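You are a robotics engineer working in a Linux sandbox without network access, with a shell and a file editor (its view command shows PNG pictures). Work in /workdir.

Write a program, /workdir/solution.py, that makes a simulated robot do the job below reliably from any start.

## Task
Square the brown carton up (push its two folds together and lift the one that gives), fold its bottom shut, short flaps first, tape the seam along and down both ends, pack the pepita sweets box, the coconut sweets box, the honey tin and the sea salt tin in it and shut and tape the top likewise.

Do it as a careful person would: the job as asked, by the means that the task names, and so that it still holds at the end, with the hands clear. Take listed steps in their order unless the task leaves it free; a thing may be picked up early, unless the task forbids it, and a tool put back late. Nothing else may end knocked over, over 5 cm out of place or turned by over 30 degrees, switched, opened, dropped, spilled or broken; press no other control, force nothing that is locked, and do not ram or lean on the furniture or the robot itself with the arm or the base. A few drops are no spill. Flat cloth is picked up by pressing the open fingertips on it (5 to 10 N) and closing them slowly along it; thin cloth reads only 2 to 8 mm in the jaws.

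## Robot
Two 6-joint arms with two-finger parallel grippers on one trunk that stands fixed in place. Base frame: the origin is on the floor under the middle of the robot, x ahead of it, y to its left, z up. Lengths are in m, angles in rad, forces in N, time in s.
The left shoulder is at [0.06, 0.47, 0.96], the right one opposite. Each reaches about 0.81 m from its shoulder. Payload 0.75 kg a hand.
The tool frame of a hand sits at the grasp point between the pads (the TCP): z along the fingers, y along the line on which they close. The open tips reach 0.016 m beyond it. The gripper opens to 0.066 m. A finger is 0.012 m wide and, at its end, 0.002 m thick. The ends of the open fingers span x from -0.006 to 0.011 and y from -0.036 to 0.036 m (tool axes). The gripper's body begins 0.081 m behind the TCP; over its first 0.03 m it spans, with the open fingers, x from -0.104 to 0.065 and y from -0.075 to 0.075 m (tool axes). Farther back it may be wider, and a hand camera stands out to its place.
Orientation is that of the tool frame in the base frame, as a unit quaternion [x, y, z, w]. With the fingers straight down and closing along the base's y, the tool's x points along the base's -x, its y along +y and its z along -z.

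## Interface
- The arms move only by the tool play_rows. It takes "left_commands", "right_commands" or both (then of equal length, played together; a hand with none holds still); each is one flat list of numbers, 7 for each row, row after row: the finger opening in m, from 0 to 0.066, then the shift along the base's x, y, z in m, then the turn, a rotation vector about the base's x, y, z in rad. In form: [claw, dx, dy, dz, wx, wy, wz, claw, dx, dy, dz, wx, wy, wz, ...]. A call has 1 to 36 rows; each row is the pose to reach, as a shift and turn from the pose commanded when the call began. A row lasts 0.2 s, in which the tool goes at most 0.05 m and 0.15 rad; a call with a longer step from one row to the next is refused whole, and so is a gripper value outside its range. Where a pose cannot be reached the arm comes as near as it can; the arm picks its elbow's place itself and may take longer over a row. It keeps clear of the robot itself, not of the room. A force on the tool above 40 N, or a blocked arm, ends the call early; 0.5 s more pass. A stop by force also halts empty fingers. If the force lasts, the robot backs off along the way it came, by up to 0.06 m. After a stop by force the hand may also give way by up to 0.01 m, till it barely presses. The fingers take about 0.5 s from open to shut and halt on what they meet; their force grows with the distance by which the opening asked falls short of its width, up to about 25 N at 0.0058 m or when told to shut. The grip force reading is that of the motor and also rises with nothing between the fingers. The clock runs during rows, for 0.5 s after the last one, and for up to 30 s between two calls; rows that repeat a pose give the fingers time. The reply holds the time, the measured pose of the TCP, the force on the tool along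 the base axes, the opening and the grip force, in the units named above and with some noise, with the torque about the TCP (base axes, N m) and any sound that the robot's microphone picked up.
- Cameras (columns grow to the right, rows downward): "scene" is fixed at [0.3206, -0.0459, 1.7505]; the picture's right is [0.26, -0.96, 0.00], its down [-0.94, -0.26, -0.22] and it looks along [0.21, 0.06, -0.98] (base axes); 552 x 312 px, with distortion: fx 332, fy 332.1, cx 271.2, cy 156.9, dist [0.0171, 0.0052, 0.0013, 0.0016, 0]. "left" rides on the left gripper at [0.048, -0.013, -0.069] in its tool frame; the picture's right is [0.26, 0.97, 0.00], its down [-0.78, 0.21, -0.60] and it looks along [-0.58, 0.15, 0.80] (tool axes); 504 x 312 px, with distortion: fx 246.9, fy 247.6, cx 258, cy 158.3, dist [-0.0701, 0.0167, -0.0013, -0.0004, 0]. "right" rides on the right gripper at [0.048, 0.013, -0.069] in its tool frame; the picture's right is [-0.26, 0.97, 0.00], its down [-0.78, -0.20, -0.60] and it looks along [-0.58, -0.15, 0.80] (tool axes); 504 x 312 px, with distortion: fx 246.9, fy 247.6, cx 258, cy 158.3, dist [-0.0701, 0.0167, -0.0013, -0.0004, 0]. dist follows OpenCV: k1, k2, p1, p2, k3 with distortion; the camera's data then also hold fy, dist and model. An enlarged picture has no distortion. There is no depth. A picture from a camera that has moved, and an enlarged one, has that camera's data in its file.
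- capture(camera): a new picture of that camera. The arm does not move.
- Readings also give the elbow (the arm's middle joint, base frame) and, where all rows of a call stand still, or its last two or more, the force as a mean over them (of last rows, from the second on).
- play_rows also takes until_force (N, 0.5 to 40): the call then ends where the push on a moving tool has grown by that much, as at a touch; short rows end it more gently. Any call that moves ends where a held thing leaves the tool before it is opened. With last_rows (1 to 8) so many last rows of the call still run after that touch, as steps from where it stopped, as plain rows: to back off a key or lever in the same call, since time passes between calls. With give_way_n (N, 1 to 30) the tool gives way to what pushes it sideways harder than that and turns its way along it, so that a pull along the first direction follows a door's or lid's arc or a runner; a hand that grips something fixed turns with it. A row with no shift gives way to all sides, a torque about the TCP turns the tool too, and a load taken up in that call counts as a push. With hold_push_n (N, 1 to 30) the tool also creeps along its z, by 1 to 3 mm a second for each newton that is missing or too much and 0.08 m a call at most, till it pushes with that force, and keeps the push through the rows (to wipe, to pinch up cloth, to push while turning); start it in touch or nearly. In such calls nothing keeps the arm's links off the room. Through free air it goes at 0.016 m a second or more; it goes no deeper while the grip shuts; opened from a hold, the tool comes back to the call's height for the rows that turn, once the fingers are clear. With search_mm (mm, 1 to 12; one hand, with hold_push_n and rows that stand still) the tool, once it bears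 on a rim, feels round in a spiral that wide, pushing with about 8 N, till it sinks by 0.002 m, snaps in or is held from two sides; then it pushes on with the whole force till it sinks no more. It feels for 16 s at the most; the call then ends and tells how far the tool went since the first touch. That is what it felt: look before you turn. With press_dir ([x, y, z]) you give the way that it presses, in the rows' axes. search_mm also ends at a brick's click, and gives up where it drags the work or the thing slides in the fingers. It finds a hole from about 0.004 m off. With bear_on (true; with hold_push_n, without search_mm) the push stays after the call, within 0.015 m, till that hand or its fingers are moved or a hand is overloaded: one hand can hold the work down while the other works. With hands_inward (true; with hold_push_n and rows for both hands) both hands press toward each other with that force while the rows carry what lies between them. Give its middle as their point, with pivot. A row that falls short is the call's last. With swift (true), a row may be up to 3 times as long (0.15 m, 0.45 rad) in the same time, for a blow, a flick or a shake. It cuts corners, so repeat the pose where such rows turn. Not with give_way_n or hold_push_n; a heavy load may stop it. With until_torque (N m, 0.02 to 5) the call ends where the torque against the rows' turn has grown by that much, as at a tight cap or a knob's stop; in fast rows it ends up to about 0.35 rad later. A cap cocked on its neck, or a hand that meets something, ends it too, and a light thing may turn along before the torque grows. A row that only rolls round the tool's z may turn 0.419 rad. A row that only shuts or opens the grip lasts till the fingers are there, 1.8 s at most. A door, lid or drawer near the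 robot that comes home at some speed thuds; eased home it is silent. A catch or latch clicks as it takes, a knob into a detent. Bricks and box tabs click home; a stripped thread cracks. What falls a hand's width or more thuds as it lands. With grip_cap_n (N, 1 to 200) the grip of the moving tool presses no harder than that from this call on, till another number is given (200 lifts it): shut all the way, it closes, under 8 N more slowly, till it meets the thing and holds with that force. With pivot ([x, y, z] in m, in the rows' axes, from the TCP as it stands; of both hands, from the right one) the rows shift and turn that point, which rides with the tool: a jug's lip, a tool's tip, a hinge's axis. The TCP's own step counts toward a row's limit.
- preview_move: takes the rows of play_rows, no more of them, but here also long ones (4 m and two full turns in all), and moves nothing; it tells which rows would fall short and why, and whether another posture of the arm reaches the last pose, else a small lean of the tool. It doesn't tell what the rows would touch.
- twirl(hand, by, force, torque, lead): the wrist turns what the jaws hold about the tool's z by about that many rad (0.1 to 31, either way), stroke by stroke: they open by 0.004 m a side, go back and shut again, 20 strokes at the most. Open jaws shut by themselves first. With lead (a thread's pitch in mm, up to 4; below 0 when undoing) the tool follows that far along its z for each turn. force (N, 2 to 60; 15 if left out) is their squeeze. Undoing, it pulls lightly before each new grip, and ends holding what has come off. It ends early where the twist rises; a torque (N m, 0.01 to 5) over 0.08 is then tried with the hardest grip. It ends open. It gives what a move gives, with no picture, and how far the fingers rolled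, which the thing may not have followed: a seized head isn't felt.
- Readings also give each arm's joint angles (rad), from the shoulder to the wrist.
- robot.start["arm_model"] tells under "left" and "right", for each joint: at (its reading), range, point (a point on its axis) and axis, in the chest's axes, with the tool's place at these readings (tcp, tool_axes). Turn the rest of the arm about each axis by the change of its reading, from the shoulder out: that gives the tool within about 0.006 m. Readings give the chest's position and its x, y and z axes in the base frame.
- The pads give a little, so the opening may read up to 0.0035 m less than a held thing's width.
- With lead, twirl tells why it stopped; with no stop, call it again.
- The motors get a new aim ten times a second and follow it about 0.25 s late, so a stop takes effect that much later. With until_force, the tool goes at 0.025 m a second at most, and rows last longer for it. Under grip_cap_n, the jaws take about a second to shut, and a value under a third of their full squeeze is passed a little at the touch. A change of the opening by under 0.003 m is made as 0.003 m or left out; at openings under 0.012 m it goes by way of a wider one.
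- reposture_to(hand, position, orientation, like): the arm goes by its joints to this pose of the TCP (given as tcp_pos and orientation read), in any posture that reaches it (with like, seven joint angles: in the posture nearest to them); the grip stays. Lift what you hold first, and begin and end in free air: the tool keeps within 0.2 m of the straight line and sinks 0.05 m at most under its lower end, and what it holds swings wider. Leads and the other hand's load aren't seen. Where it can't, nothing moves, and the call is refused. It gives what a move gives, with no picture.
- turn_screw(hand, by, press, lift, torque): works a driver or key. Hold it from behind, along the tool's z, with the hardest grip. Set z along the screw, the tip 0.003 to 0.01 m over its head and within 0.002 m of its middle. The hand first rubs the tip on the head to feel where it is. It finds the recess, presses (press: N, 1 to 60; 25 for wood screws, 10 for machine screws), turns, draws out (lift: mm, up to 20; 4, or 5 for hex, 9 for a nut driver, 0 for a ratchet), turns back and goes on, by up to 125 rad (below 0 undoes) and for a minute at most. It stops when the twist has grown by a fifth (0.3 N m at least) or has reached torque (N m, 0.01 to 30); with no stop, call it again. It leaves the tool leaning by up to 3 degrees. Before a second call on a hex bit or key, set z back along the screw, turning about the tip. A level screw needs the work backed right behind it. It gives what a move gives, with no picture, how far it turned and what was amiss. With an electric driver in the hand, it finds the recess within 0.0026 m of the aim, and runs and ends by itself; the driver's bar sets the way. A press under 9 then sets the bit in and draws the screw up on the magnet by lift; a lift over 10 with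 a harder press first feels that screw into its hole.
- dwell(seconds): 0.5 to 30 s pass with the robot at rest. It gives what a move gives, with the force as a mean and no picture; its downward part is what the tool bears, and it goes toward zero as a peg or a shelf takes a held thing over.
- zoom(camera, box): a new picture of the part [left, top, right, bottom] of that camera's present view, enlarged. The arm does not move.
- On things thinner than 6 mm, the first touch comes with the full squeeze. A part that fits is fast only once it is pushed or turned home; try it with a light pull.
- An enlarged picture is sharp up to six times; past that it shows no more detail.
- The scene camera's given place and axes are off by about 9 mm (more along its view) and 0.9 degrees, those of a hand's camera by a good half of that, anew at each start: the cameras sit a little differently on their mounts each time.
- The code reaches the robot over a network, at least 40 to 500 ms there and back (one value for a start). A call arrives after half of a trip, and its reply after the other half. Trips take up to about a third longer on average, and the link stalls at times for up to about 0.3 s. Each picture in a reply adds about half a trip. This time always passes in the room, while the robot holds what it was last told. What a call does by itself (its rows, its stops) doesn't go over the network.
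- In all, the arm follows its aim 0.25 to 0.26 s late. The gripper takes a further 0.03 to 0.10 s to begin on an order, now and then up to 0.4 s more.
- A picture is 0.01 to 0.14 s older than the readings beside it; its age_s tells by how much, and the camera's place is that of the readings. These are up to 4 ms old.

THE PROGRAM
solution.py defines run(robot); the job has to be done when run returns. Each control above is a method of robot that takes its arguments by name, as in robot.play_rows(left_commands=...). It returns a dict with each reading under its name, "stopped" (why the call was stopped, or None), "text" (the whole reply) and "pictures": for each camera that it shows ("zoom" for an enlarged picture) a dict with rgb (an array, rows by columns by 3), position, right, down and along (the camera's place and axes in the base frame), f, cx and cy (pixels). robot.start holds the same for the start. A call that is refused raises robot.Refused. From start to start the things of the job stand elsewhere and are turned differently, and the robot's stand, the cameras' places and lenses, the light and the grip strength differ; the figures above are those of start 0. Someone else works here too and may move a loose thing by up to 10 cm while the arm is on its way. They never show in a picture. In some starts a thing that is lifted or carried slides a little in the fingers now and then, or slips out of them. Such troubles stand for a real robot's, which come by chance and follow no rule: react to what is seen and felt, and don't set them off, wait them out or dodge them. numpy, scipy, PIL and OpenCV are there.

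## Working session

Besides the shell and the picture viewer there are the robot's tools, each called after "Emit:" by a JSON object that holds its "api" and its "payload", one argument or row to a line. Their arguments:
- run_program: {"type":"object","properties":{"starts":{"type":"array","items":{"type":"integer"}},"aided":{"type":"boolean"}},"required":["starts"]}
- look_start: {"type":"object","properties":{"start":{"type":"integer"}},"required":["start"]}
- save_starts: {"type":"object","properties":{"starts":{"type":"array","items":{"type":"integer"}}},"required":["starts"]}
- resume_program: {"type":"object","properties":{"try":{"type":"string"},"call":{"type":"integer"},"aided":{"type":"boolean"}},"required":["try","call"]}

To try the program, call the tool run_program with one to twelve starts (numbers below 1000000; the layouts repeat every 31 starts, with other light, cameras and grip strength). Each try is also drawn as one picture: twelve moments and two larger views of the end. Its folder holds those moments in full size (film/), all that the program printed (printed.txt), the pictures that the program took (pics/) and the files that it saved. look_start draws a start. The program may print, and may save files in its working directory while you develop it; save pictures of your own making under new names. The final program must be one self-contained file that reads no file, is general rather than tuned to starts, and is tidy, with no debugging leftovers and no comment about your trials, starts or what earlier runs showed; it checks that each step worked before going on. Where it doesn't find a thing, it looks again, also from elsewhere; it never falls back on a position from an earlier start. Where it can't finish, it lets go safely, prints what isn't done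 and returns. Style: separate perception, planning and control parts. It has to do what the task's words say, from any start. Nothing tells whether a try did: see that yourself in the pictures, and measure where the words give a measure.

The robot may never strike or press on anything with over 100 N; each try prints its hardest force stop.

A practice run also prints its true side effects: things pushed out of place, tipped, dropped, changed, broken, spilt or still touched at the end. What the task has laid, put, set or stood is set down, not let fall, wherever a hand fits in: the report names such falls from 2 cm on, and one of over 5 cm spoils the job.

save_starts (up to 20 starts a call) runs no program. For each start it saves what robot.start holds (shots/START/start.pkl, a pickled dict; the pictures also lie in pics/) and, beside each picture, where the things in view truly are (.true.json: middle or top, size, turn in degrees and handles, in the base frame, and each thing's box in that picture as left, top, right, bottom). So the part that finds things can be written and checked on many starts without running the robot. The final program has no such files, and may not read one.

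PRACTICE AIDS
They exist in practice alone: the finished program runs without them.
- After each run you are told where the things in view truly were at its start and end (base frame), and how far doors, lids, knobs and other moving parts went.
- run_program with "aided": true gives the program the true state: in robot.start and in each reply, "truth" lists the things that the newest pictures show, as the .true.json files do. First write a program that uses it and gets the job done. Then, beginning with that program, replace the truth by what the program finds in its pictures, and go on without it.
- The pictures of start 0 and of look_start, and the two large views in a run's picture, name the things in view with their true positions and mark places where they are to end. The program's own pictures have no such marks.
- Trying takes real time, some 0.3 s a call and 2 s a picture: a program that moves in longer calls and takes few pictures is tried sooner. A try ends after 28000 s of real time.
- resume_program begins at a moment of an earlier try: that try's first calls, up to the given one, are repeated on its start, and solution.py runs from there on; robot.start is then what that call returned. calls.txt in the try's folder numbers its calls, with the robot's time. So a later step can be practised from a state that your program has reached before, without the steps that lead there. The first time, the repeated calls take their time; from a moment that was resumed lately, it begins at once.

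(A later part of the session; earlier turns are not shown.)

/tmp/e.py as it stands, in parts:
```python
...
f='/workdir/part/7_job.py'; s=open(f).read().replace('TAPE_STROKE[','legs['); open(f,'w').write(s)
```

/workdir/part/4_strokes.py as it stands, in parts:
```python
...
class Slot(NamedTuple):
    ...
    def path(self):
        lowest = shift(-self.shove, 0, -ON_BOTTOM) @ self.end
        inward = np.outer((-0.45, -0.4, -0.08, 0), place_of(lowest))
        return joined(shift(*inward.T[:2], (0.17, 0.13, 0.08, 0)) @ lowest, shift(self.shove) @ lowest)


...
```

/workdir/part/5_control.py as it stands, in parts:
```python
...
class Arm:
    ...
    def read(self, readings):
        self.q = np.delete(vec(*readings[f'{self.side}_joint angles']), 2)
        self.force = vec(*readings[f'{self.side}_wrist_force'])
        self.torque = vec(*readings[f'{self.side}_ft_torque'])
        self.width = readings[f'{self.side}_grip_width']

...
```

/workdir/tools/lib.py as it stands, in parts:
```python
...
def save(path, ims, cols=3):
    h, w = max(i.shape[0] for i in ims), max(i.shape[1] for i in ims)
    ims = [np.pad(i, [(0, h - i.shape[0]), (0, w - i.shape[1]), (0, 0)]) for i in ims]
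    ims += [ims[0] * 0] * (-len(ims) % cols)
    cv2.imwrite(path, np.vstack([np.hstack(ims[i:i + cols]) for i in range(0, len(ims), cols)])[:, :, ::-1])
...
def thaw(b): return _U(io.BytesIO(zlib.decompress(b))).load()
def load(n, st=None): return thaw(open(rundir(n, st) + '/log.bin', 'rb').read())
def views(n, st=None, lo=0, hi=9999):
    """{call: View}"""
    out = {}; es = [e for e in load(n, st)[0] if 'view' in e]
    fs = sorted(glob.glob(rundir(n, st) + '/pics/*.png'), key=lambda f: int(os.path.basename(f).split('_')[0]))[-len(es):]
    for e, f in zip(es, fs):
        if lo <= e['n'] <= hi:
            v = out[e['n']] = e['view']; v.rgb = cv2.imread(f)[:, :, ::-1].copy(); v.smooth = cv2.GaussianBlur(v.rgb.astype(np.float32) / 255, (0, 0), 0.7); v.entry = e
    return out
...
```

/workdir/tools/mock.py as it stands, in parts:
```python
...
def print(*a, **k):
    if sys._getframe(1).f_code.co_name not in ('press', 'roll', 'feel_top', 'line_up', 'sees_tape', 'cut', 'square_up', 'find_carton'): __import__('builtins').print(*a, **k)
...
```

```bash
cd /workdir; cat part/5_control.py; sed -n '/^ON_HANDLE/,/^def tape_legs/p' part/4_strokes.py | head -90
```

```text
# ======================================================================================================
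# Control
# ======================================================================================================

class Slip(Setback):
    """What a hand held has left it."""


class Arm:
    """One arm's readings and what it was last told. Its orders allow for the joints' give and friction."""

    def __init__(self, side, readings):
        self.side = side
        self.nominal = self.kinematics = Kinematics(side)
        self.read(readings)
        self.opening = min(self.width, OPEN)
        self.hold_nothing()
        self.lose_track()

    def hold_nothing(self):
        self.carried, self.load = [], []
        self.contact = (0, 0, 0)      # the point that pushes, in the hand's frame

    def read(self, readings):
        self.q = np.delete(vec(*readings[f'{self.side}_joint angles']), 2)
        self.force = vec(*readings[f'{self.side}_wrist_force'])
        self.torque = vec(*readings[f'{self.side}_ft_torque'])
        self.width = readings[f'{self.side}_grip_width']

    def lose_track(self):
        """Take the measured pose for the commanded one, which is not known at the start or after a stop."""
        self.goal_q, self.order = self.q, self.tool_pose(self.q)
        self.push, self.strain, self.trim, self.heading = np.zeros(3), np.zeros(6), np.zeros(6), np.zeros(6)
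        self.on_track = False

    @property
    def pose(self):
        return self.kinematics.hand(self.q)

    @property
    def goal(self):
        return self.kinematics.hand(self.goal_q)

    def balls(self):
        return self.kinematics.balls(self.q, self.width, self.carried)

    def tool_pose(self, q):
        return self.nominal.hand(q) @ inverse(FINGERTIPS)

    def postures_along(self, path):
        both = self.kinematics.postures(path)
        q = both[np.abs(both[:, 0] - self.goal_q).sum(1).argmin()]
        if not ((q[1:] > JOINT_LOW) & (q[1:] < JOINT_HIGH) & (np.abs(np.diff(q, axis=0)) < 1)).all():
            raise Setback(f'the {self.side} hand cannot reach')
        return q[1:]

    def orders(self, postures, pushes):
        """The tool poses to command so that the arm goes through the postures, pushing with these forces."""
        links = self.kinematics.links(postures)
        weight = sum(self.kinematics.torques(links, link, point, -9.81 * mass * Z)
                     for link, mass, point in [*LINK_MASSES, *self.load])
        strains = self.kinematics.torques(links, 6, self.contact, pushes) * JOINT_GIVE
        told = []
        for q, sag, strain in zip(postures, weight * JOINT_GIVE, strains):
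            self.heading = np.clip(self.heading + (q + strain - self.goal_q - self.strain) / 0.003, -1, 1)
            self.trim = self.trim * math.exp(-np.abs(q - self.goal_q).max() / 0.3)
            self.goal_q, self.strain = q, strain
            told.append(q + strain - sag + self.heading * JOINT_DRAG + self.trim)
        self.push = pushes[-1]
        return self.tool_pose(np.array(told))


class Rig:
    """Moves the arms and takes the pictures."""

    def __init__(self, robot):
        self.robot = robot
        self.arms = {side: Arm(side, robot.start) for side in SIDES}
        self.calibration = Calibration()
        self.sounds = ''

    def adopt(self, calibration):
        self.calibration = calibration
        for side, arm in self.arms.items():
            arm.kinematics = calibration.arm(side)

    def call(self, control, sides, **arguments):
        try:
            reply = getattr(self.robot, control)(**arguments)
        except self.robot.Refused as refusal:
            trouble = f'refused: {refusal}'
        else:
            for arm in self.arms.values():
                arm.read(reply)
            self.sounds += str(reply.get('heard', ''))
            trouble = reply['stopped'] or next((key for key in reply if 'out of reach' in key), None)
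        if trouble:
            for side in sides:
                self.arms[side].lose_track()
            raise (Slip if 'left the tool' in trouble else Setback)(trouble)

    def play(self, orders, **options):
        """Command these tool poses, in rows no longer than the robot takes."""
        paths = filled_in([np.concatenate([[self.arms[side].order], poses]) for side, poses in orders.items()],
                          0.049, 8.4)
        for first in range(1, len(paths[0]), 36):
            commands = {}
            for side, path in zip(orders, paths):
                arm, poses = self.arms[side], path[first:first + 36]
                rows = np.c_[np.full(len(poses), arm.opening), place_of(poses - arm.order),
                             turn_of(poses @ inverse(arm.order))]
                commands[f'{side}_commands'], arm.order = rows.ravel().tolist(), poses[-1]
            self.call('play_rows', orders, **commands, **options)

    def follow(self, paths, speed=0.1, pushes=None, openings=None, **options):
        """Lead one hand, or both in step, through poses. A push builds up along the way and stays till the next move."""
        ways = [np.concatenate([[self.arms[side].goal], np.reshape(path, (-1, 4, 4))]) for side, path in paths.items()]
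        postures = {side: self.arms[side].postures_along(path)
                    for side, path in zip(paths, filled_in(ways, 0.2 * speed, min(7.0, 2 + 50 * speed)))}
        orders = {}
        for side, q in postures.items():
            arm = self.arms[side]
            arm.opening = (openings or {}).get(side, arm.opening)
            orders[side] = arm.orders(q, np.linspace(arm.push, (pushes or {}).get(side, 0 * Z), len(q) + 1)[1:])
        self.play(orders, **options)

    def move(self, side, path, speed=0.1, push=0 * Z):
        self.follow({side: path}, speed, {side: push})

    def grip(self, side, opening, force=200):
        """Open or close a hand where it stands. The robot takes what gives way in the jaws for lost, so go on then."""
        goal, push = self.arms[side].goal, self.arms[side].push
        for _ in range(3):
            with contextlib.suppress(Slip):
                self.follow({side: [goal] * 3}, pushes={side: push}, openings={side: opening}, grip_cap_n=force)
                return

    def settle(self, *sides, tolerance=0.0012):
        """Trim the orders till the hands stand at their goals or meet firm resistance."""
        for _ in range(3):
            arms = [arm for arm in map(self.arms.get, sides)
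                    if length(place_of(arm.goal - arm.pose)) > tolerance and length(arm.force) < 10]
            for arm in arms:
                arm.trim = arm.trim + 0.8 * np.clip(arm.goal_q - arm.q, -0.03, 0.03)
                arm.heading = np.clip(arm.heading + (arm.goal_q - arm.q) / 0.004, -1, 1)
            if arms:
                self.follow({arm.side: arm.goal for arm in arms}, pushes={arm.side: arm.push for arm in arms})

    def swing(self, side, q):
        """Go to a posture by the joints, which also makes the commanded pose known."""
        arm = self.arms[side]
        arm.order, arm.on_track = arm.orders(q[None], np.zeros((1, 3)))[0], True
        self.call('reposture_to', [side], hand=side, position=place_of(arm.order).tolist(),
                  orientation=Rotation.from_matrix(arm.order[:3, :3]).as_quat().tolist(),
                  like=np.insert(q, 2, 0).tolist())

    def travel(self, side, route):
        """Go along a route of postures: in rows where the wrist is bent, by the joints where it is straight."""
        arm, way = self.arms[side], []
        for start, end in zip(route, route[1:]):
            hands = arm.kinematics.hand(np.linspace(start, end, 11))
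            rows = max(length(np.diff(place_of(hands), axis=0)).max() / 0.0045, np.abs(end - start).max() / 0.25,
                       length(turn_of(hands[1:] @ inverse(hands[:-1]))).max() / 0.0135)
            way.extend(np.linspace(start, end, 2 + int(rows * (1.5 if arm.carried else 1)))[1:])
        bends = np.abs(np.r_[route[0][4], np.array(way)[:, 4]])
        straight = np.minimum(bends[1:], bends[:-1]) < STRAIGHT_WRIST - 0.01
        for by_joints, stretch in itertools.groupby(zip(straight, way), lambda pair: pair[0]):
            q = np.array([posture for _, posture in stretch])
            if by_joints:
                self.swing(side, q[-1])
            else:
                self.play({side: arm.orders(q, np.zeros((len(q), 3)))})
        if not arm.on_track:
            self.swing(side, route[-1])

    def wait(self, seconds):
        self.call('dwell', [], seconds=seconds)

    def view(self, camera, box=None):
        """A new picture, enlarged from the box if one is given."""
        if box is None:
            picture = self.robot.capture(camera=camera)['pictures'][camera]
        else:
            picture = self.robot.zoom(camera=camera, box=[int(round(edge)) for edge in box])['pictures']['zoom']
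        view = View(picture, camera, self.arms[camera].q if camera in SIDES else None)
        view.pose = self.calibration.camera_poses([view])[0]
        view.balls = tuple(map(np.concatenate, zip(*(arm.kinematics.balls(arm.q, arm.width)
                                                     for arm in self.arms.values()))))
        return view


class Taper:
    """Leads the tape gun in the right hand over the carton, which the left hand holds down."""

    def __init__(self, lookout, carton_pose, aside):
        self.lookout, self.rig = lookout, lookout.rig
        self.frame, self.axes = carton_pose @ shift(y=aside), carton_pose[:3, :3]
        self.left, self.right = self.rig.arms.values()
        self.hold, self.drift = inverse(ROLLER) @ ON_HANDLE, np.zeros(3)
        self.twist = self.tilt = 0.0       # of the wrist, and of the gun in the fingers
        self.unbroken = True

    def move(self, place, push=0 * Z):
        """Bring the roller to a place. The next move makes up for how far from it the roller has ended."""
        goal = roller_at(*place) @ ROLLER
        self.rig.follow({'left': self.left.goal, 'right': self.frame @ at(self.drift) @ goal @ self.hold @ about_z(self.twist)},
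                        0.05, {'left': self.axes @ vec(-0.4 * push[0], 0, -19 if place[1] < 0 else -16), 'right': self.axes @ push})
        hand = inverse(self.frame) @ self.right.pose
        miss = place_of(hand @ inverse(self.hold) - goal)
        if push.any():         # the roller stays on the card as the handle gives in the fingers
            arc = np.cross(hand[:3, 2], place_of(goal - hand))
            self.tilt = -math.degrees((miss @ push) / (arc @ push))
            miss += arc * math.radians(self.tilt)
        self.drift = np.clip(self.drift - 0.7 * miss, -0.012, 0.012) * (push == 0)
        if length(miss) > 0.03:
            raise Setback('the tape gun has caught on something')

    def fly(self, places, joined_on=True):
        """Lead the roller through the air. Tape that is still joined on must not snap meanwhile."""
        self.twist, self.rig.sounds = 0.0, ''
        for place in places:
            self.move(place)
        self.unbroken &= not (joined_on and 'snap' in self.rig.sounds)
        print('FS' * ('snap' in self.rig.sounds), end='')

    def line_up(self, places, swivel=0.0):
        """Fly through the places, and at the last allow for the gun's give as it is seen and for the swivel to come."""
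        self.fly(places)
        for _ in range(3):
            give = self.lookout.gun_give() + vec(swivel, 0, 0, 0, 0)
            print('[sw%.1f %.0f %s]' % (*give[:2], np.round(give[2:] * 1e3).astype(int)), end=' ')
            before, self.hold = self.hold, inverse(given_way(*give) @ ROLLER) @ ON_HANDLE
            change = length(place_of(inverse(self.hold) - inverse(before)))
            # A swivelled gun is left leaning a little, for it swivels on if it is held quite upright.
            holds = about_y(np.linspace(np.clip(give[0], -2, 4), give[0], 5)) @ self.hold
            self.hold = easiest(holds, lambda hold: 5 * self.lookout.planner.rated(
                'right', self.frame @ roller_at(*places[-1]) @ ROLLER @ hold, 0.023, ['carton'])[0], 'lead the tape gun')
            self.fly(places[-1:])
            if change < 0.015:
                break

    def bearing(self, way):
        """The roller's push along a way, as the wrist's torque tells it, and that push's lever."""
        into_hand = (self.right.pose @ about_z(self.tilt))[:3, :3].T
        torque = (into_hand @ self.right.torque - np.cross(GUN_BALANCE, into_hand @ (-9.81 * GUN_MASS * Z)))[2]
        lever = np.cross(self.right.contact, into_hand @ self.axes @ -way)[2]
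        return torque / lever, lever

    def press(self, place, way, force):
        """Roll to a place. The handle gives in the fingers, so the wrist twists on till the roller bears there.

        Gives what was heard.
        """
        self.rig.sounds = ''
        for gain in (4, 7, 10, 10, 10, 0):
            self.move(place, force * way)
            borne, lever = self.bearing(way)
            if borne > force - 0.3:
                break
            self.twist = np.clip(self.twist - np.clip(gain * lever * (force + 0.4 - borne), -4, 4), -16, 16)
        print('%.1f/%.0f%s' % (borne, self.twist, self.rig.sounds.replace('rip', 'r').replace('snap', 'S').replace(', ', '')), end=' ')
        if borne < 0.5 * force:
            raise Setback('the roller does not bear on the carton')
        return self.rig.sounds

    def roll(self, places, way, force):
        """Lay tape through the places. It rips as it unrolls, so a silent stretch is rolled again, harder."""
        heard = self.press(places[0], way, force)
        for start, end in zip(places, places[1:]):
            heard += self.press(end, way, force)
            for harder in (0.4, 0.8)[:1 + self.unbroken]:
                if 'rip' not in heard:
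                    self.line_up(np.array([end, start]) - 0.012 * vec(way[0], way[2], 0))
                    heard += self.press(start, way, force + harder) + self.press(end, way, force + harder)
            # On the far wall a snap does no harm: it comes where the roller leaves the other seam's tape.
            self.unbroken &= 'rip' in heard and ('snap' not in heard or way[0] < 0)
            heard = ''
        print('|', end=' ')

    def cut(self, places):
        """Tilt the blade onto the tape till it is heard to part."""
        lowest, *tilted = places
        self.press(lowest, X, 5)
        for place in tilted:
            if 'snap' in self.press(place, X, 5):
                break


ON_HANDLE = IN_FINGERS @ shift(z=-0.027) @ aimed(0, 90)
GUN_MASS, GUN_BALANCE = 0.5, moved(inverse(ON_HANDLE), [(0.02, -0.005, 0)])[0]
CARRIED_GUN = tuple((*moved(inverse(ON_HANDLE), [(x, y, 0)])[0], radius) for x, y, radius in (
    (0.038, 0.0095, 0.054), (0.135, -0.04, 0.024), (0.1, -0.03, 0.03), (-0.1, -0.018, 0.017), (-0.14, -0.018, 0.017)))


def hoisting(gun):
    """The lying tape gun's poses as it is rolled upright on its roller's end, so that it cannot droop."""
    roll = np.r_[0:85:7, 90]
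    turns = about_x(roll) @ about_z(-np.interp(roll, (0, 40, 90), (0, 45, 70)))
    foot = ROLLER @ shift(z=-GUN_HALF_THICK)
    lift = ROLLER_RADIUS * length(turns[:, :2, 2]) + 0.04 * (roll == 90)
    return gun @ foot @ shift(z=lift) @ turns @ inverse(foot)


def roller_at(x, z, pitch):
    """The tape gun's pose in the carton's frame, its roller at x along the seam and z over the shut face."""
    y = np.interp(x, (-0.11, -0.09), (0.004, 0))      # on the near wall the roller is forced to the right
    return shift(x, y, z + HALF_HIGH + 0.003) @ about_y(pitch) @ about_x(90) @ inverse(ROLLER)


def tape_legs(flatter=0):
```

```bash
cd /workdir; cat > /tmp/a.py <<'E'
exec(open('tools/lib.py').read())
V = views(83,15,360,430)
print([(k,v.camera) for k,v in V.items()])
ks=[k for k in V if V[k].camera!='left'][:12]
save('/tmp/v.png',[cv2.resize(V[k].rgb,(552,312)) for k in ks],3); print(ks)
log,marks=load(83,15)
for e in log[360:372]:
    print(e['n'],e['name'],e.get('stopped'),e.get('heard'),e['where'], e.get('right_grip_width'))
for e in log[360:430]:
    for t in e.get('truth',[]):
        if 'gun' in t['name']: print(e['n'],t)
E
python3 /tmp/a.py | cut -c1-330 | head -40
```

```text
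[(374, 'left'), (377, 'right'), (378, 'scene'), (410, 'right'), (411, 'scene'), (414, 'right'), (415, 'scene'), (418, 'right'), (419, 'scene'), (422, 'right'), (423, 'scene'), (426, 'right'), (427, 'scene')]
[377, 378, 410, 411, 414, 415, 418, 419, 422, 423, 426, 427]
360 play_rows None None attempt:1954>seal:2335>tape_seam:2233>lay_tape:2264>cut>press>move 0.0214
361 play_rows None snap attempt:1954>seal:2335>tape_seam:2233>lay_tape:2264>cut>press>move 0.0214
362 play_rows None None attempt:1954>seal:2335>tape_seam:2233>lay_tape:2264>cut>press>move 0.0214
363 play_rows None None attempt:1954>seal:2335>tape_seam:2233>lay_tape:2264>cut>fly>move 0.0202
364 play_rows None None attempt:1954>seal:2335>tape_seam:2233>lay_tape:2264>cut>fly>move 0.0202
365 play_rows None None attempt:1954>seal:2335>tape_seam:2239>move 0.0202
366 play_rows stopped in row 31 (right hand): the held thing left the tool; the commanded pose is now the measured one thud attempt:1954>seal:2335>tape_seam:2240>put_gun_down:2247>bear_gun:2278>move 0.0
367 play_rows None None attempt:1958>withdraw:1967>move 0.0
368 play_rows None None attempt:1958>withdraw:1969>go>travel 0.0
369 play_rows None None attempt:1958>withdraw:1967>move 0.0
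370 play_rows None None attempt:1958>withdraw:1969>go>travel 0.0
371 reposture_to None None attempt:1958>withdraw:1969>go>travel>swing 0.0
360 {'name': 'red tape gun', 'centre': [0.233, -0.101, 0.97], 'size': [0.307, 0.125, 0.058], 'yaw': -6.0, 'tilt': 92, 'foot_top_z': [0.828, 1.113], 'handles': [[0.148, -0.091, 1.012]]}
361 {'name': 'red tape gun', 'centre': [0.266, -0.104, 0.984], 'size': [0.307, 0.125, 0.058], 'yaw': -7.0, 'tilt': 90, 'foot_top_z': [0.825, 1.143], 'handles': [[0.195, -0.095, 1.047]]}
362 {'name': 'red tape gun', 'centre': [0.266, -0.103, 0.985], 'size': [0.307, 0.125, 0.058], 'yaw': -7.0, 'tilt': 90, 'foot_top_z': [0.825, 1.144], 'handles': [[0.196, -0.093, 1.047]]}
363 {'name': 'red tape gun', 'centre': [0.256, -0.096, 1.0], 'size': [0.307, 0.125, 0.058], 'yaw': -4.0, 'tilt': 92, 'foot_top_z': [0.835, 1.165], 'handles': [[0.195, -0.092, 1.073]]}
364 {'name': 'red tape gun', 'centre': [0.25, -0.101, 1.1], 'size': [0.307, 0.125, 0.058], 'yaw': -4.0, 'tilt': 91, 'foot_top_z': [0.937, 1.264], 'handles': [[0.186, -0.096, 1.17]]}
365 {'name': 'red tape gun', 'centre': [0.25, -0.101, 1.101], 'size': [0.307, 0.125, 0.058], 'yaw': -3.0, 'tilt': 92, 'foot_top_z': [0.937, 1.265], 'handles': [[0.186, -0.096, 1.171]]}
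```

View /tmp/v.png

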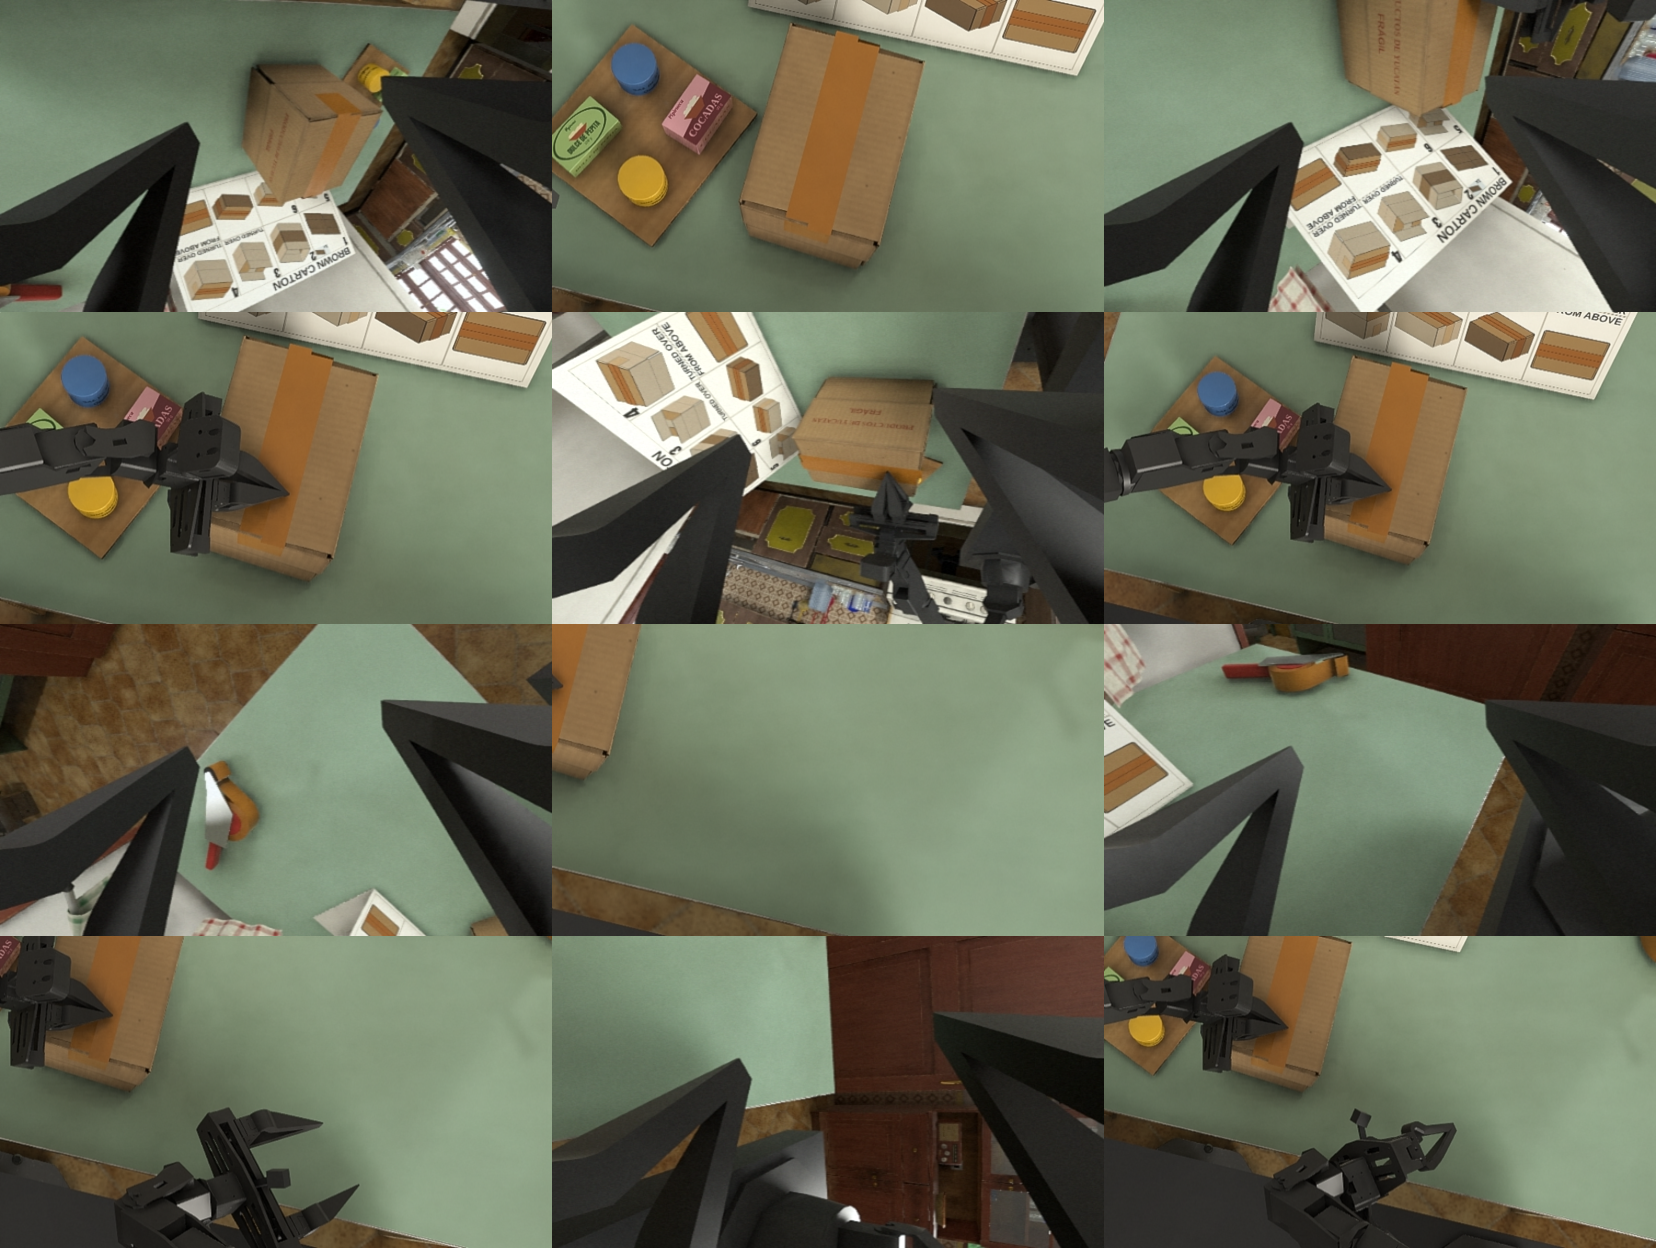

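```bash
cd /workdir; cat > /tmp/a.py <<'E'
exec(open('tools/lib.py').read())
import re
for d in sorted(glob.glob('runs/0[4-9]*')):
    try: txt=open(d+'/out.txt').read()
    except: 
        try: txt=open(d+'/printed.txt').read()
        except: continue
    n=len(re.findall('slide \d',txt)) or len(re.findall(r'\[sw',txt))//3
    L=[l[:150] for l in txt.splitlines() if 'SETBACK' in l and ('left the tool' in l and 'grip' not in l or 'has slid' in l)]
    print(d[5:],n,[ (l.split()[0], l.split('>')[2:4] if '>' in l else l[10:50]) for l in L])
E
python3 /tmp/a.py | awk '$2>0 || length($0)>22' | cut -c1-220 | tail -70
```

```text
057_start5 0 [('212', [])]
072_start9 0 [('581', ['move']), ('665', ['move'])]
078_start1 8 []
078_start14 6 []
078_start18 5 []
078_start3 6 []
079_start1 1 []
079_start14 3 []
079_start18 2 []
079_start9 3 []
081_start1 2 []
082_start10 1 []
082_start4 2 []
082_start6 2 []
082_start8 2 []
083_start10 2 []
083_start11 2 []
083_start13 2 []
083_start15 1 [('m40', 'ide 0 14 [sw0.3 -2 [ 0 -3  0]] [sw1.9 -1')]/tmp/a.py:8: SyntaxWarning: invalid escape sequence '\d'
  n=len(re.findall('slide \d',txt)) or len(re.findall(r'\[sw',txt))//3
```

```bash
cd /workdir; cat part/3_planning.py; cat part/4z_plans.py | sed -n 1,140p
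```

```text
# ======================================================================================================
# Planning: reach, clearance and ways through free air
# ======================================================================================================

class Setback(Exception):
    """Something did not go as planned."""


class Unseen(Setback):
    """A thing is not found."""


SIDES = ('left', 'right')
STRAIGHT_WRIST = 0.22      # nearer than this to straight, the wrist cannot follow rows
EASY = 0.8
RESTING = vec(0.1, -0.5, 1.9, 0, 1.4, 0)
ROBOT_STAND = {'platform': ((-0.4, -0.72, 0.79), (0.18, 0.72, 0.833)), 'mast': ((-0.4, -0.2, 0.8), (0.0, 0.2, 2.0))}


class Planner:
    """Knows what stands in the room, as boxes, and finds what the arms can do among it."""

    def __init__(self, arms):
        self.arms = arms
        self.boxes = {}
        self.random = np.random.default_rng(0)
        for name, corners in ROBOT_STAND.items():
            self.put(name, corners)

    def put(self, name, corners, pose=np.eye(4)):
        low, high = np.min(corners, 0), np.max(corners, 0)
        self.boxes[name] = [(inverse(pose @ at((low + high) / 2)), (high - low) / 2)]

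    def put_shape(self, name, shape):
        self.boxes[name] = [(inverse(pose @ at(solid.corners.mean(0))), np.ptp(solid.corners, axis=0) / 2)
                            for solid, pose in shape]

    def forget(self, name):
        self.boxes.pop(name, None)

    def distances(self, points, ignored=()):
        """How far each point is from the nearest thing."""
        nearest = np.full(points.shape[:-1], np.inf)
        for name in self.boxes.keys() - set(ignored):
            for into, half in self.boxes[name]:
                beyond = np.abs(points @ into[:3, :3].T + into[:3, 3]) - half
                nearest = np.minimum(nearest, length(np.maximum(beyond, 0)) + np.minimum(beyond.max(-1), 0))
        return nearest

    def gaps(self, side, q, opening, touching=(), other_arm=False, carried=()):
        """For each posture, how far each of the arm's balls is from the room, from the arm and from the other arm."""
        arm = self.arms[side]
        centres, radii = arm.kinematics.balls(q, opening, carried or arm.carried)
        gaps = self.distances(centres, touching) + 0.02 * bool(touching) * (radii <= 0.01)
        foot = length(centres[..., 9:, :] - place_of(arm.kinematics.mount) + 0.1 * Z) - 0.115
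        upper_arm = (length(centres[..., 9:, None, :] - centres[..., None, :4, :]) - radii[:4]).min(-1)
        gaps[..., 9:] = np.min([gaps[..., 9:], foot, upper_arm], 0)
        if other_arm:
            others, other_radii = self.arms[SIDES[side == 'left']].balls()
            gaps = np.minimum(gaps, (length(centres[..., None, :] - others) - other_radii).min(-1) - 0.01)
        return gaps - radii

    def clearance(self, *arguments, **options):
        return self.gaps(*arguments, **options).min(-1)

    def rated(self, side, path, opening, touching=(), carried=()):
        """The ease of a hand's path, up to 1 and below 0 if it cannot be done, and the posture to begin in."""
        path = np.reshape(path, (-1, 4, 4))
        arm, options = self.arms[side], [(-9.0, -9.0, None)]
        for q in arm.kinematics.postures(filled_in([np.concatenate([path[:1], path])], 0.02, 6)[0]):
            if np.isfinite(q).all():
                slack = min((q - JOINT_LOW).min() - 0.03, (JOINT_HIGH - q).min() - 0.03,
                            2 * (np.abs(q[:, 4]).min() - STRAIGHT_WRIST), 1 - np.abs(np.diff(q, axis=0)).max())
                ease = min(slack / 0.25, 1)
                if ease > -1:
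                    ease = min(ease, self.clearance(side, q, opening, touching, carried=carried).min() / 0.02)
                options.append((ease - 0.02 * np.abs(q[0] - arm.q).max(), ease, q[0]))
        return max(options, key=lambda option: option[0])[1:]

    def route(self, side, goal):
        """Postures that lead through free air from the arm's present one to the goal."""
        arm = self.arms[side]
        ends = np.array([arm.goal_q, goal])
        end_gaps = self.gaps(side, ends, arm.opening, other_arm=True)

        def free(q, margin):
            near_ends = (end_gaps - 0.003 + 0.03 * length(q[:, None] - ends)[..., None]).min(1)
            return (self.gaps(side, q, arm.opening, other_arm=True) > np.minimum(margin, near_ends)).all(1)

        for count, margin in ((0, 0.028), (150, 0.028), (400, 0.022), (700, 0.012), (700, 0.003)):
            nodes = ends[0] + self.random.uniform(-0.2, 1.2, (count, 1)).clip(0, 1) * (ends[1] - ends[0])
            nodes += self.random.normal(size=(count, 6)) * self.random.uniform(0.05, 0.7, (count, 1))
            usable = ((nodes > JOINT_LOW + 0.1) & (nodes < JOINT_HIGH - 0.1)).all(1) & (np.abs(nodes[:, 4]) > 0.35)
            nodes = np.vstack([ends, nodes[usable & free(nodes, margin + 0.01)]])
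            costs = length((nodes[:, None] - nodes) * [1, 1, 1, 0.5, 0.5, 0.3]) + 0.05
            checked = set()
            for _ in range(600):
                after = dijkstra(costs, indices=1, return_predecessors=True)[1]
                if after[0] < 0:
                    break
                way = [0]
                while way[-1] != 1:
                    way.append(after[way[-1]])
                for i, j in set(zip(way, way[1:])) - checked:
                    checked.add((i, j))
                    if not free(np.linspace(nodes[i], nodes[j], 2 + int(costs[i, j] / 0.03)), margin).all():
                        costs[i, j] = costs[j, i] = 0
                if costs[way[:-1], way[1:]].all():
                    return nodes[way]
        raise Setback(f'no free way for the {side} arm')

    def viewpoints(self, side, target, near, far, count=20000):
        """Free postures in which the hand's camera has the target in sight, and the camera's places."""
        low, high = vec(-0.6, -0.9, 0.7, -2.2, 0.45, -2.6), vec(1.3, 0.8, 2.5, 2.2, 1.9, 2.6)
        q = self.random.uniform(low, high, (count, 6))
        hands = self.arms[side].kinematics.hand(q)
        eyes = moved(hands, [(0.046, 0, -0.085)])[:, 0]
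        gaze = hands[:, :3, :3] @ unit(vec(-0.36, -0.08 * self.arms[side].kinematics.mirror, 0.93))
        distance = length(target - eyes)
        good = ((unit(target - eyes) * gaze).sum(1) > 0.96) & (distance > near) & (distance < far)
        good[good] = self.clearance(side, q[good], OPEN, other_arm=True) > 0.04
        return q[good], eyes[good]

    def tour(self, side, targets, stops):
        """So many viewpoints for each target, as different as can be in every joint, in a short order."""
        chosen = [self.arms[side].q]
        for q in [self.viewpoints(side, target, 0.3, 0.62, 60000)[0] for target in targets] * stops:
            chosen.append(q[length((q[:, None] - chosen) / q.std(0)).min(1).argmax()])
        ordered = [chosen.pop(0)]
        while chosen:
            ordered.append(chosen.pop(length(np.array(chosen) - ordered[-1]).argmin()))
        return ordered[1:]


def least(eases):
    """The least of the eases, which are not worked out further than to the first that cannot be done."""
    lowest = 1.0
    for ease in eases:
        lowest = min(lowest, ease)
        if lowest <= 0:
            break
    return lowest


def most(eases):
    """The greatest of the eases, which are not worked out further than to the first easy one."""
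    greatest = -9.0
    for ease in eases:
        greatest = max(greatest, ease)
        if greatest > EASY:
            break
    return greatest


def easiest(options, ease, what):
    """The first of the options that is easy, or else the easiest that can be done."""
    best, best_ease = None, 0.0
    for option in options:
        own = ease(option)
        if own > EASY:
            return option
        if own > best_ease * 1.1:
            best, best_ease = option, own
    if not best_ease:
        raise Setback(f'no room or reach to {what}')
    return best


HULL = np.array(list(itertools.product(np.linspace(-0.105, 0.105, 7), np.linspace(-0.075, 0.075, 5),
                                       (-ON_FLAPS, -ON_BOTTOM, 0.03, ON_FLAPS))))


def by_nearness(poses, start):
    """Upright poses, ordered by how little they are shifted and turned from the start."""
    return sorted(poses, key=lambda pose: length(place_of(pose - start)[:2])
                  + 0.002 * abs(wrapped(yaw_of(pose) - yaw_of(start))))


def grid(xs, ys, z, yaws):
    return [upright(x, y, z, yaw) for x, y, yaw in itertools.product(xs, ys, yaws)]


class Plans:
    """Chooses, among the ways to do a piece of work, one that suits this room."""

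    def __init__(self, planner, table_z, table_front):
        self.planner, self.table_z, self.table_front = planner, table_z, table_front

    def ease(self, side, path, opening=0.0, touching=('carton',), carried=()):
        return self.planner.rated(side, path, opening, touching, carried)[0]

    def room(self, poses, overhang=0.0):
        """The ease with which the carton fits on the table in these poses."""
        points = moved(poses, HULL)
        low = points[..., 2] < self.table_z + 0.02
        return min(self.planner.distances(points, ('table', 'carton')).min() / 0.025,
                   (points[low][:, 0].min(initial=9) - self.table_front + overhang + 0.015) / 0.02)

    def retreat(self, side, pose, opening):
        """The pose to which a hand best goes straight to get clear of whatever it is at."""
        def gain(end):
            path = np.linspace(pose, end, 8)
            q = self.planner.arms[side].kinematics.postures(path)[0]
            gaps = self.planner.clearance(side, q, opening, other_arm=True) if (q[1:, 2] > JOINT_LOW[2]).all() else -1
            return np.minimum(gaps, 0.03).mean() - 0.02 * length(place_of(end - pose))

        return max((raised(backed(pose, back), up) for back in (0, 0.03, 0.07) for up in (0, 0.03, 0.07, 0.15)), key=gain)

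    def stroke_ease(self, stroke, path):
        return self.ease(stroke.side, path, stroke.opening, ('carton', 'tape gun')[:1 + bool(stroke.carried)],
                         stroke.carried)

    def stroke(self, name, pose):
        return easiest(STROKES[name].paths, lambda path: self.stroke_ease(STROKES[name], pose @ path), name)

    def work_ease(self, pose, late=False):
        """The ease of shutting and taping the carton in this pose, and of turning it over if it stands on its flaps.

        Late in the work, when its short flaps are folded, it may overhang the table but must leave reach to spare.
        """
        on_flaps = pose[2, 3] - self.table_z > 0.1
        strokes = [(stroke, spun(pose, 0.008 * late, 0, 0) if stroke.carried else pose)
                   for name, stroke in (STROKES if on_flaps else SEALING).items() if not (late and name in SHORT_FOLDS)]
        return least(itertools.chain([self.room(pose, 0.02 * (late or not on_flaps))], (
            most(self.stroke_ease(stroke, place @ path) for path in stroke.paths) for stroke, place in strokes)))

    def work_pose(self, height, late=False):
        poses = grid(np.arange(0.38, 0.58, 0.015), np.arange(-0.22, -0.03, 0.02), self.table_z + height,
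                     range(-24, 13, 6))
        return easiest(by_nearness(poses, upright(0.44, -0.1, 0, -4)), lambda pose: self.work_ease(pose, late),
                       'work on the carton')

    def stand_up_paths(self, lying, standing, twists=(0,)):
        """The right hand's paths to stand the carton up. A twisted pinch first turns the carton as it lies."""
        for twist in twists:
            edge = place_of(lying.pose @ pinch(lying, NEAR, 0, 0.012, 0, 0))
            poses = standing_up(at(edge) @ about_z(twist) @ at(-edge) @ lying.pose, standing)
            if self.room(poses[1:], 0.05) > 0.2:
                for roll, (lean, along) in itertools.product((0, 180), PINCH_LEANS):
                    yield poses @ pinch(lying, NEAR, along, 0.022, lean, roll)

    def stand_up(self, lying, standing):
        return easiest(self.stand_up_paths(lying, standing, (0, -8, -15, 8)), lambda path: 1.5 * self.pinch_ease(path),
                       'stand the carton up')

    def pinch_ease(self, path):
        return self.ease('right', joined(backed(path[0], 0.045), path), 0.04)

    def fold_ease(self, side, path):
        return min(self.ease(side, path) / 0.45, 1)

    def dragging_flat(self, flat):
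        """The right hand's path to bring the flat carton where both hands get at its folds, or None if they do."""
        def ease(pose):
            corners = moved(pose @ FLAT_CARTON[0][1], FLAT_CARTON[0][0].edges[:, 0])
            return least(itertools.chain(
                [(moved(pose, [(0, -0.17, 0)])[0, 0] - self.table_front - 0.07) / 0.01,
                 1 if pose is flat else self.planner.distances(corners, ('table', 'carton')).min() / 0.02],
                (most(self.fold_ease(side, opening_up(side, hold, pose)) for hold in FOLD_HOLDS) for side in SIDES)))

        steps = np.arange(-0.12, 0.121, 0.02)
        pose = easiest([flat] + by_nearness(np.array(grid(steps, steps, 0, [0])) @ flat, flat), ease, 'open the carton')
        if pose is not flat:
            return easiest([slid(flat, pose) @ pressing_flat(lean) for lean in (0, 10, 20)],
                           lambda path: self.ease('right', hovering(path), OPEN), 'move the flat carton')
        return None

    def squaring(self, flat, standing):
        """Where to slide the opened carton so that it can be stood up, and each hand's hold in its fold."""
        holds = {side: [(hold, later) for hold in FOLD_HOLDS if self.fold_ease(side, opening_up(side, hold, flat)) > 0.2
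                        for later in (hold, (52, 18, hold[2]), (54, 30, hold[2]))] for side in SIDES}

        def eases(bed):
            yield self.room(standing_up(bed @ LYING, standing), 0.04)
            yield 2 * most(map(self.pinch_ease, self.stand_up_paths(Carton(bed @ LYING), standing)))
            for side in SIDES:
                yield most(self.fold_ease(side, squaring(side, hold, flat, bed)) for hold in holds[side])

        beds = grid(np.arange(0.4, 0.57, 0.02), np.arange(-0.24, -0.05, 0.03), self.table_z, (-24, -12, 0, 12))
        bed = easiest([flat] + by_nearness(np.array(beds) @ shift(y=0.1), flat), lambda bed: least(eases(bed)),
                      'square the carton up')
        return bed, {side: easiest(holds[side], lambda hold: self.fold_ease(side, squaring(side, hold, flat, bed)),
                                   'hold the folds') for side in SIDES}

    def shifting(self, carton, end):
        """The right hand's path as it slides the standing carton by one of its flaps."""
        return easiest([slid(carton.pose, end) @ pinch(carton, flap, 0, 0.04 - 0.0006 * abs(lean), lean, roll)
                        for lean in (0, 18, -18, 30, -30) for flap in (RIGHT, NEAR) for roll in (0, 180)],
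                       self.pinch_ease, 'shift the carton')

    def gun_room(self, poses):
        points = moved(poses, np.vstack([moved(pose, solid.corners) for solid, pose in TAPE_GUN]))
        return min(self.planner.distances(points, ('table', 'tape gun')).min() / 0.03,
                   (poses[..., 0, 3].min() - self.table_front - 0.03) / 0.02)

    def gun_aside(self, gun):
        """A place for the tape gun that leaves more room for the work."""
        return easiest([spun(gun, dx, dy, 0) for dy in (-0.11, -0.08, -0.05) for dx in (0, -0.04, 0.04)], lambda spot: min(
            self.gun_room(spot), self.ease('right', slid(gun, spot) @ ON_HANDLE, 0.05, ['tape gun'])), 'move the tape gun')

    def hoisting_spot(self, gun, carton_pose):
        """Where to slide the tape gun so that it can be hoisted and carried through the whole stroke."""
        def eases(spot):
            there, back = carrying_gun(spot, carton_pose)
            yield self.gun_room(slid(gun, spot, 4)[1:])
            yield self.ease('right', joined(slid(gun, spot), hoisting(spot)) @ ON_HANDLE, 0.03, ['tape gun'])
            yield 2 * self.ease('right', there, 0.03, ['tape gun'], CARRIED_GUN)
            yield 2 * self.ease('right', back, 0.03, ['tape gun'], CARRIED_GUN)
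```

```bash
cd /workdir; sed -n 140,222p part/4z_plans.py; grep -n "def slid" -A12 part/4_strokes.py; grep -n "def carrying_gun" -A16 part/4_strokes.py; grep -n "^def \|^class \|^[A-Z_, ]* = " part/0_geometry.py
```

```text
            yield 2 * self.ease('right', back, 0.03, ['tape gun'], CARRIED_GUN)
            yield 4 * self.ease('right', joined(hoisting(spot) @ ON_HANDLE, there, carton_pose @ taping(), back),
                                0.03, ['tape gun', 'carton'])

        spots = grid(np.arange(0.34, 0.59, 0.04), np.arange(-0.68, -0.35, 0.04), gun[2, 3], (-30, -15, 0, 15))
        return easiest([gun] + by_nearness(spots, gun), lambda spot: least(eases(spot)), 'take up the tape gun')

    def tape_legs(self, carton_pose):
        def ease(flatter):
            return 4 * self.stroke_ease(STROKES['tape the seam'], carton_pose @ taping(flatter))

        return tape_legs(easiest((10, 7, 4, 0), ease, 'tape the seam'))

    def turning(self, start):
        """Where the carton is set down once it is turned over, and each hand's path in two parts."""
        def paths(name, end):
            side = STROKES[name].side
            return [(start @ path, turning_over(side, path, start, end, sense))
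                    for path in STROKES[name].paths for sense in (1, -1)[:1 + (side == 'right')]]

        def ease(name, parts):
            return self.stroke_ease(STROKES[name], joined(*parts))

        names, steps = ('bear the carton', 'turn the carton'), np.arange(-0.06, 0.061, 0.02)
        below = raised(start, ON_BOTTOM - ON_FLAPS)
        end = easiest(by_nearness(np.array(grid(steps, steps, 0, [0])) @ below, below), lambda end: least(itertools.chain(
            [self.room(end, 0.01)], (1.5 * most(ease(name, parts) for parts in paths(name, end)) for name in names))),
            'turn the carton over')
        return end, {STROKES[name].side: easiest(paths(name, end), lambda parts: ease(name, parts), name) for name in names}

    def packing_pose(self):
        """A place for the open carton, so far to the right that the goods can be handed over beside it."""
        poses = grid(np.arange(0.42, 0.57, 0.02), np.arange(-0.34, -0.21, 0.02), self.table_z + ON_BOTTOM, (6, 15))
        return easiest(by_nearness(poses, upright(0.47, -0.3, 0, 12)), lambda pose: least(itertools.chain(
            [self.room(pose)], (self.ease('right', pose @ slot.path, OPEN) for slot in SLOTS.values()))), 'pack the carton')

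    def packing_ease(self, name, path):
        return min(self.ease('right', joined(backed(path[0], 0.06), path), OPEN, [*GOODS, 'carton']),
                   self.ease('right', joined(backed(path[0], 0.06), path[:2]), OPEN, [name]))

    def packings(self, name, pose, carton_pose):
        return [packing(name, same, carton_pose) for same in alike(name, pose)]

    def within_reach(self, name, pose, carton_pose):
        """The ease with which the right hand packs one of the goods from this pose."""
        return most(self.packing_ease(name, path) for path in self.packings(name, pose, carton_pose))

    def pack(self, name, pose, carton_pose):
        return easiest(self.packings(name, pose, carton_pose), lambda path: self.packing_ease(name, path), f'pack the {name}')

    def handing_ease(self, name, path):
        return self.ease('left', joined(backed(path[0], 0.06), path, backed(path[-1], 0.06)), OPEN, [name])

    def grips(self, name, pose):
        """The ways for the left hand to take one of the goods: each a pose that looks the same, and a hold."""
        return [(same, hold) for hold in holds_on(name) for same in alike(name, pose)
                if self.handing_ease(name, hovering([same @ hold], 0.065)[::-1]) > 0.3]

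    def dragging_box(self, name, pose):
        """The left hand's path to draw a box nearer that is too far off to be grasped."""
        outward = place_of(pose - self.planner.arms['left'].kinematics.mount)
        pose = max(alike(name, pose), key=lambda same: same[:3, 1] @ outward)
        return easiest([slid(pose, pose @ shift(y=-0.09)) @ pressing_box(name, pitch) for pitch in range(60, 20, -6)],
                       lambda path: self.ease('left', hovering(path), 0.035, [name]), f'get at the {name}')

    def handing_over(self, name, pose, carton_pose):
        """The left hand's path as it sets one of the goods down where the right hand gets at it."""
        def paths(spot):
            outline = moved(spot, GOODS[name].edges[:, 0])
            if (self.planner.distances(outline, ('table', name)).min() > 0.012
                    and self.within_reach(name, spot, carton_pose) > 0.5):
                ends = [spot] if name.endswith('box') else []
                for (same, hold), turn in itertools.product(grips, (0, 180) if ends else (0, 20, -20)):
                    end = (spot if ends else at(place_of(spot - same)) @ same) @ about_z(turn)
                    yield lifted_across(same, end) @ hold

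        grips = self.grips(name, pose)
        spots = grid(np.arange(max(0.33, self.table_front + 0.05), 0.56, 0.03), np.arange(-0.12, 0.08, 0.02), self.table_z,
                     (-20, 0, 20, 40) if name.endswith('box') else [0])
        return easiest((path for spot in by_nearness(spots, upright(0.38, -0.02, 0, 5)) for path in paths(spot)),
                       lambda path: 1.5 * self.handing_ease(name, path), f'hand the {name} over')


21:def slid(start, end, count=13):
22-    """Poses from one to another that is shifted and turned about the upright."""
23-    part = np.linspace(0, 1, count)
24-    return at(part[:, None] * place_of(end - start)) @ spun(start, 0, 0, part * yaw_of(end @ inverse(start)))
25-
26-
27-def in_fold(side, hold, wall=0.0, tilt=0.0, gap=0.0):
28-    """A hand's closed tips in its fold, with the right wall lifted by `wall` and the lowest one by `tilt`."""
29-    (pitch, lean, along), (wall, tilt, gap) = hold, np.broadcast_arrays(np.radians(wall), np.radians(tilt), gap)
30-    if side == 'left':
31-        return shift(along, gap, CARD + 0.205 * np.sin(tilt)) @ aimed(-90, pitch, -90) @ about_y(-lean)
32-    tips = shift(along, -0.2 * np.cos(tilt) - 0.14 * np.cos(wall) - gap, CARD + 0.005 * np.sin(tilt) + 0.14 * np.sin(wall))
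33-    return tips @ aimed(90, pitch, 90) @ about_y(-lean)
205:def carrying_gun(spot, carton_pose):
206-    """The hand's way from over the spot where the tape gun is hoisted to the stroke's start, and back from its end."""
207-    over = raised(hoisting(spot)[-1], 0.02)
208-    beside = carton_pose @ shift(y=-0.15)
209-    return (joined(over, beside @ roller_at(0.03, 0.035, 75)) @ ON_HANDLE,
210-            joined(beside @ roller_at(-0.04, 0.05, 62), over) @ ON_HANDLE)
211-
212-
213-BALANCE = -0.011           # the height of the half shut carton's centre of mass
214-
215-
216-def pivoting(yaw, pitch):
217-    """The left hand's closed tips, which come to the left wall for the carton to turn on."""
218-    return hovering(shift(0, HALF_WIDE + vec(0.025, 0.002), BALANCE) @ aimed(yaw, pitch))
219-
220-
221-def driving(pitch):
24:X, Y, Z = np.eye(3)
27:def vec(*values):
31:def length(v):
35:def unit(v):
39:def wrapped(angle, period=360):
43:def shift(x=0.0, y=0.0, z=0.0):
49:def at(point):
53:def _about(i, j, angle):
60:def about_x(angle):
64:def about_y(angle):
68:def about_z(angle):
72:def turned(rotation_vector):
78:def place_of(pose):
82:def turn_of(pose):
86:def yaw_of(pose):
90:def inverse(pose):
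94:def moved(pose, points):
99:def aimed(azimuth, pitch, roll=0.0):
104:def filled_in(paths, step, turn):
121:OPEN = 0.066
122:FINGERTIPS = shift(0.002, 0, 0.016)
123:JOINT_LOW = vec(-3.054, -1.815, 0.35, -3.054, -1.833, -3.054)
124:JOINT_HIGH = vec(3.054, 1.222, 2.9, 3.054, 2.199, 3.054)
125:JOINT_GIVE = vec(14, 2.6, 2.85, 12.4, 7.3, 10) * 1e-3      # rad per N m
126:JOINT_DRAG = vec(5, 10.3, 7, 3.2, 2.5, 5) * 1e-3           # rad by which friction holds a joint back
127:LINK_MASSES = ((1, 0.8, (0.042, 0, 0.21)), (2, 0.75, (0, 0, 0.18)), (6, 0.8, (-0.02, 0, -0.121)))
130:class Kinematics:
133:    UPPER_ARM = shift(0.0595, 0, 0.3)
134:    FOREARM = shift(0, 0, 0.3)
135:    HAND = shift(0, 0, 0.1998) @ FINGERTIPS
```

```bash
cd /workdir; cat > /tmp/a.py <<'E'
exec(open('tools/lib.py').read())
for d in sorted(glob.glob('runs/0[4-9]*')):
    if not os.path.exists(d+'/log.bin'): continue
    try: log=thaw(open(d+'/log.bin','rb').read())[0]
    except Exception as e: continue
    tg=0; last=None; out=[]
    for i,e in enumerate(log):
        w=e.get('where','')
        if last is not None and 't' in e and ('lay_tape' in w or 'bear_gun' in w or 'gun_slide' in w): tg+=e['t']-last
        last=e.get('t',last)
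        if 'left the tool' in str(e.get('stopped')) and 'grip' not in w:
            g=[(f['n'],t['centre'],t['yaw'],t.get('tilt')) for f in log[i+1:] for t in f.get('truth',[]) if 'gun' in t['name']]
            out.append((e['n'],w.split('>')[2:4],g[:1]))
    if tg or out: print(d[5:],round(tg),out)
E
python3 /tmp/a.py 2>&1 | cut -c1-260 | tail -60
```

```text
057_start5 0 [(212, [], [])]
061_start5 35 []
069_start9 84 []
070_start9 113 []
072_start9 116 [(581, ['move'], [(615, [0.577, -0.668, 0.759], 13.0, 0)]), (665, ['move'], [(768, [0.577, -0.668, 0.759], 13.0, 0)])]
073_start9 12 []
074_start9 77 []
075_start12 213 []
075_start18 511 []
075_start3 177 []
075_start7 231 []
078_start1 462 []
078_start14 440 []
078_start18 419 []
078_start3 334 []
079_start1 35 []
079_start14 222 []
079_start18 193 []
079_start9 207 []
081_start1 126 []
082_start10 108 []
082_start4 218 []
082_start6 196 []
082_start8 238 []
083_start10 228 []
083_start11 198 []
083_start13 208 []
083_start15 91 [(366, ['tape_seam:2240', 'put_gun_down:2247'], [])]
```

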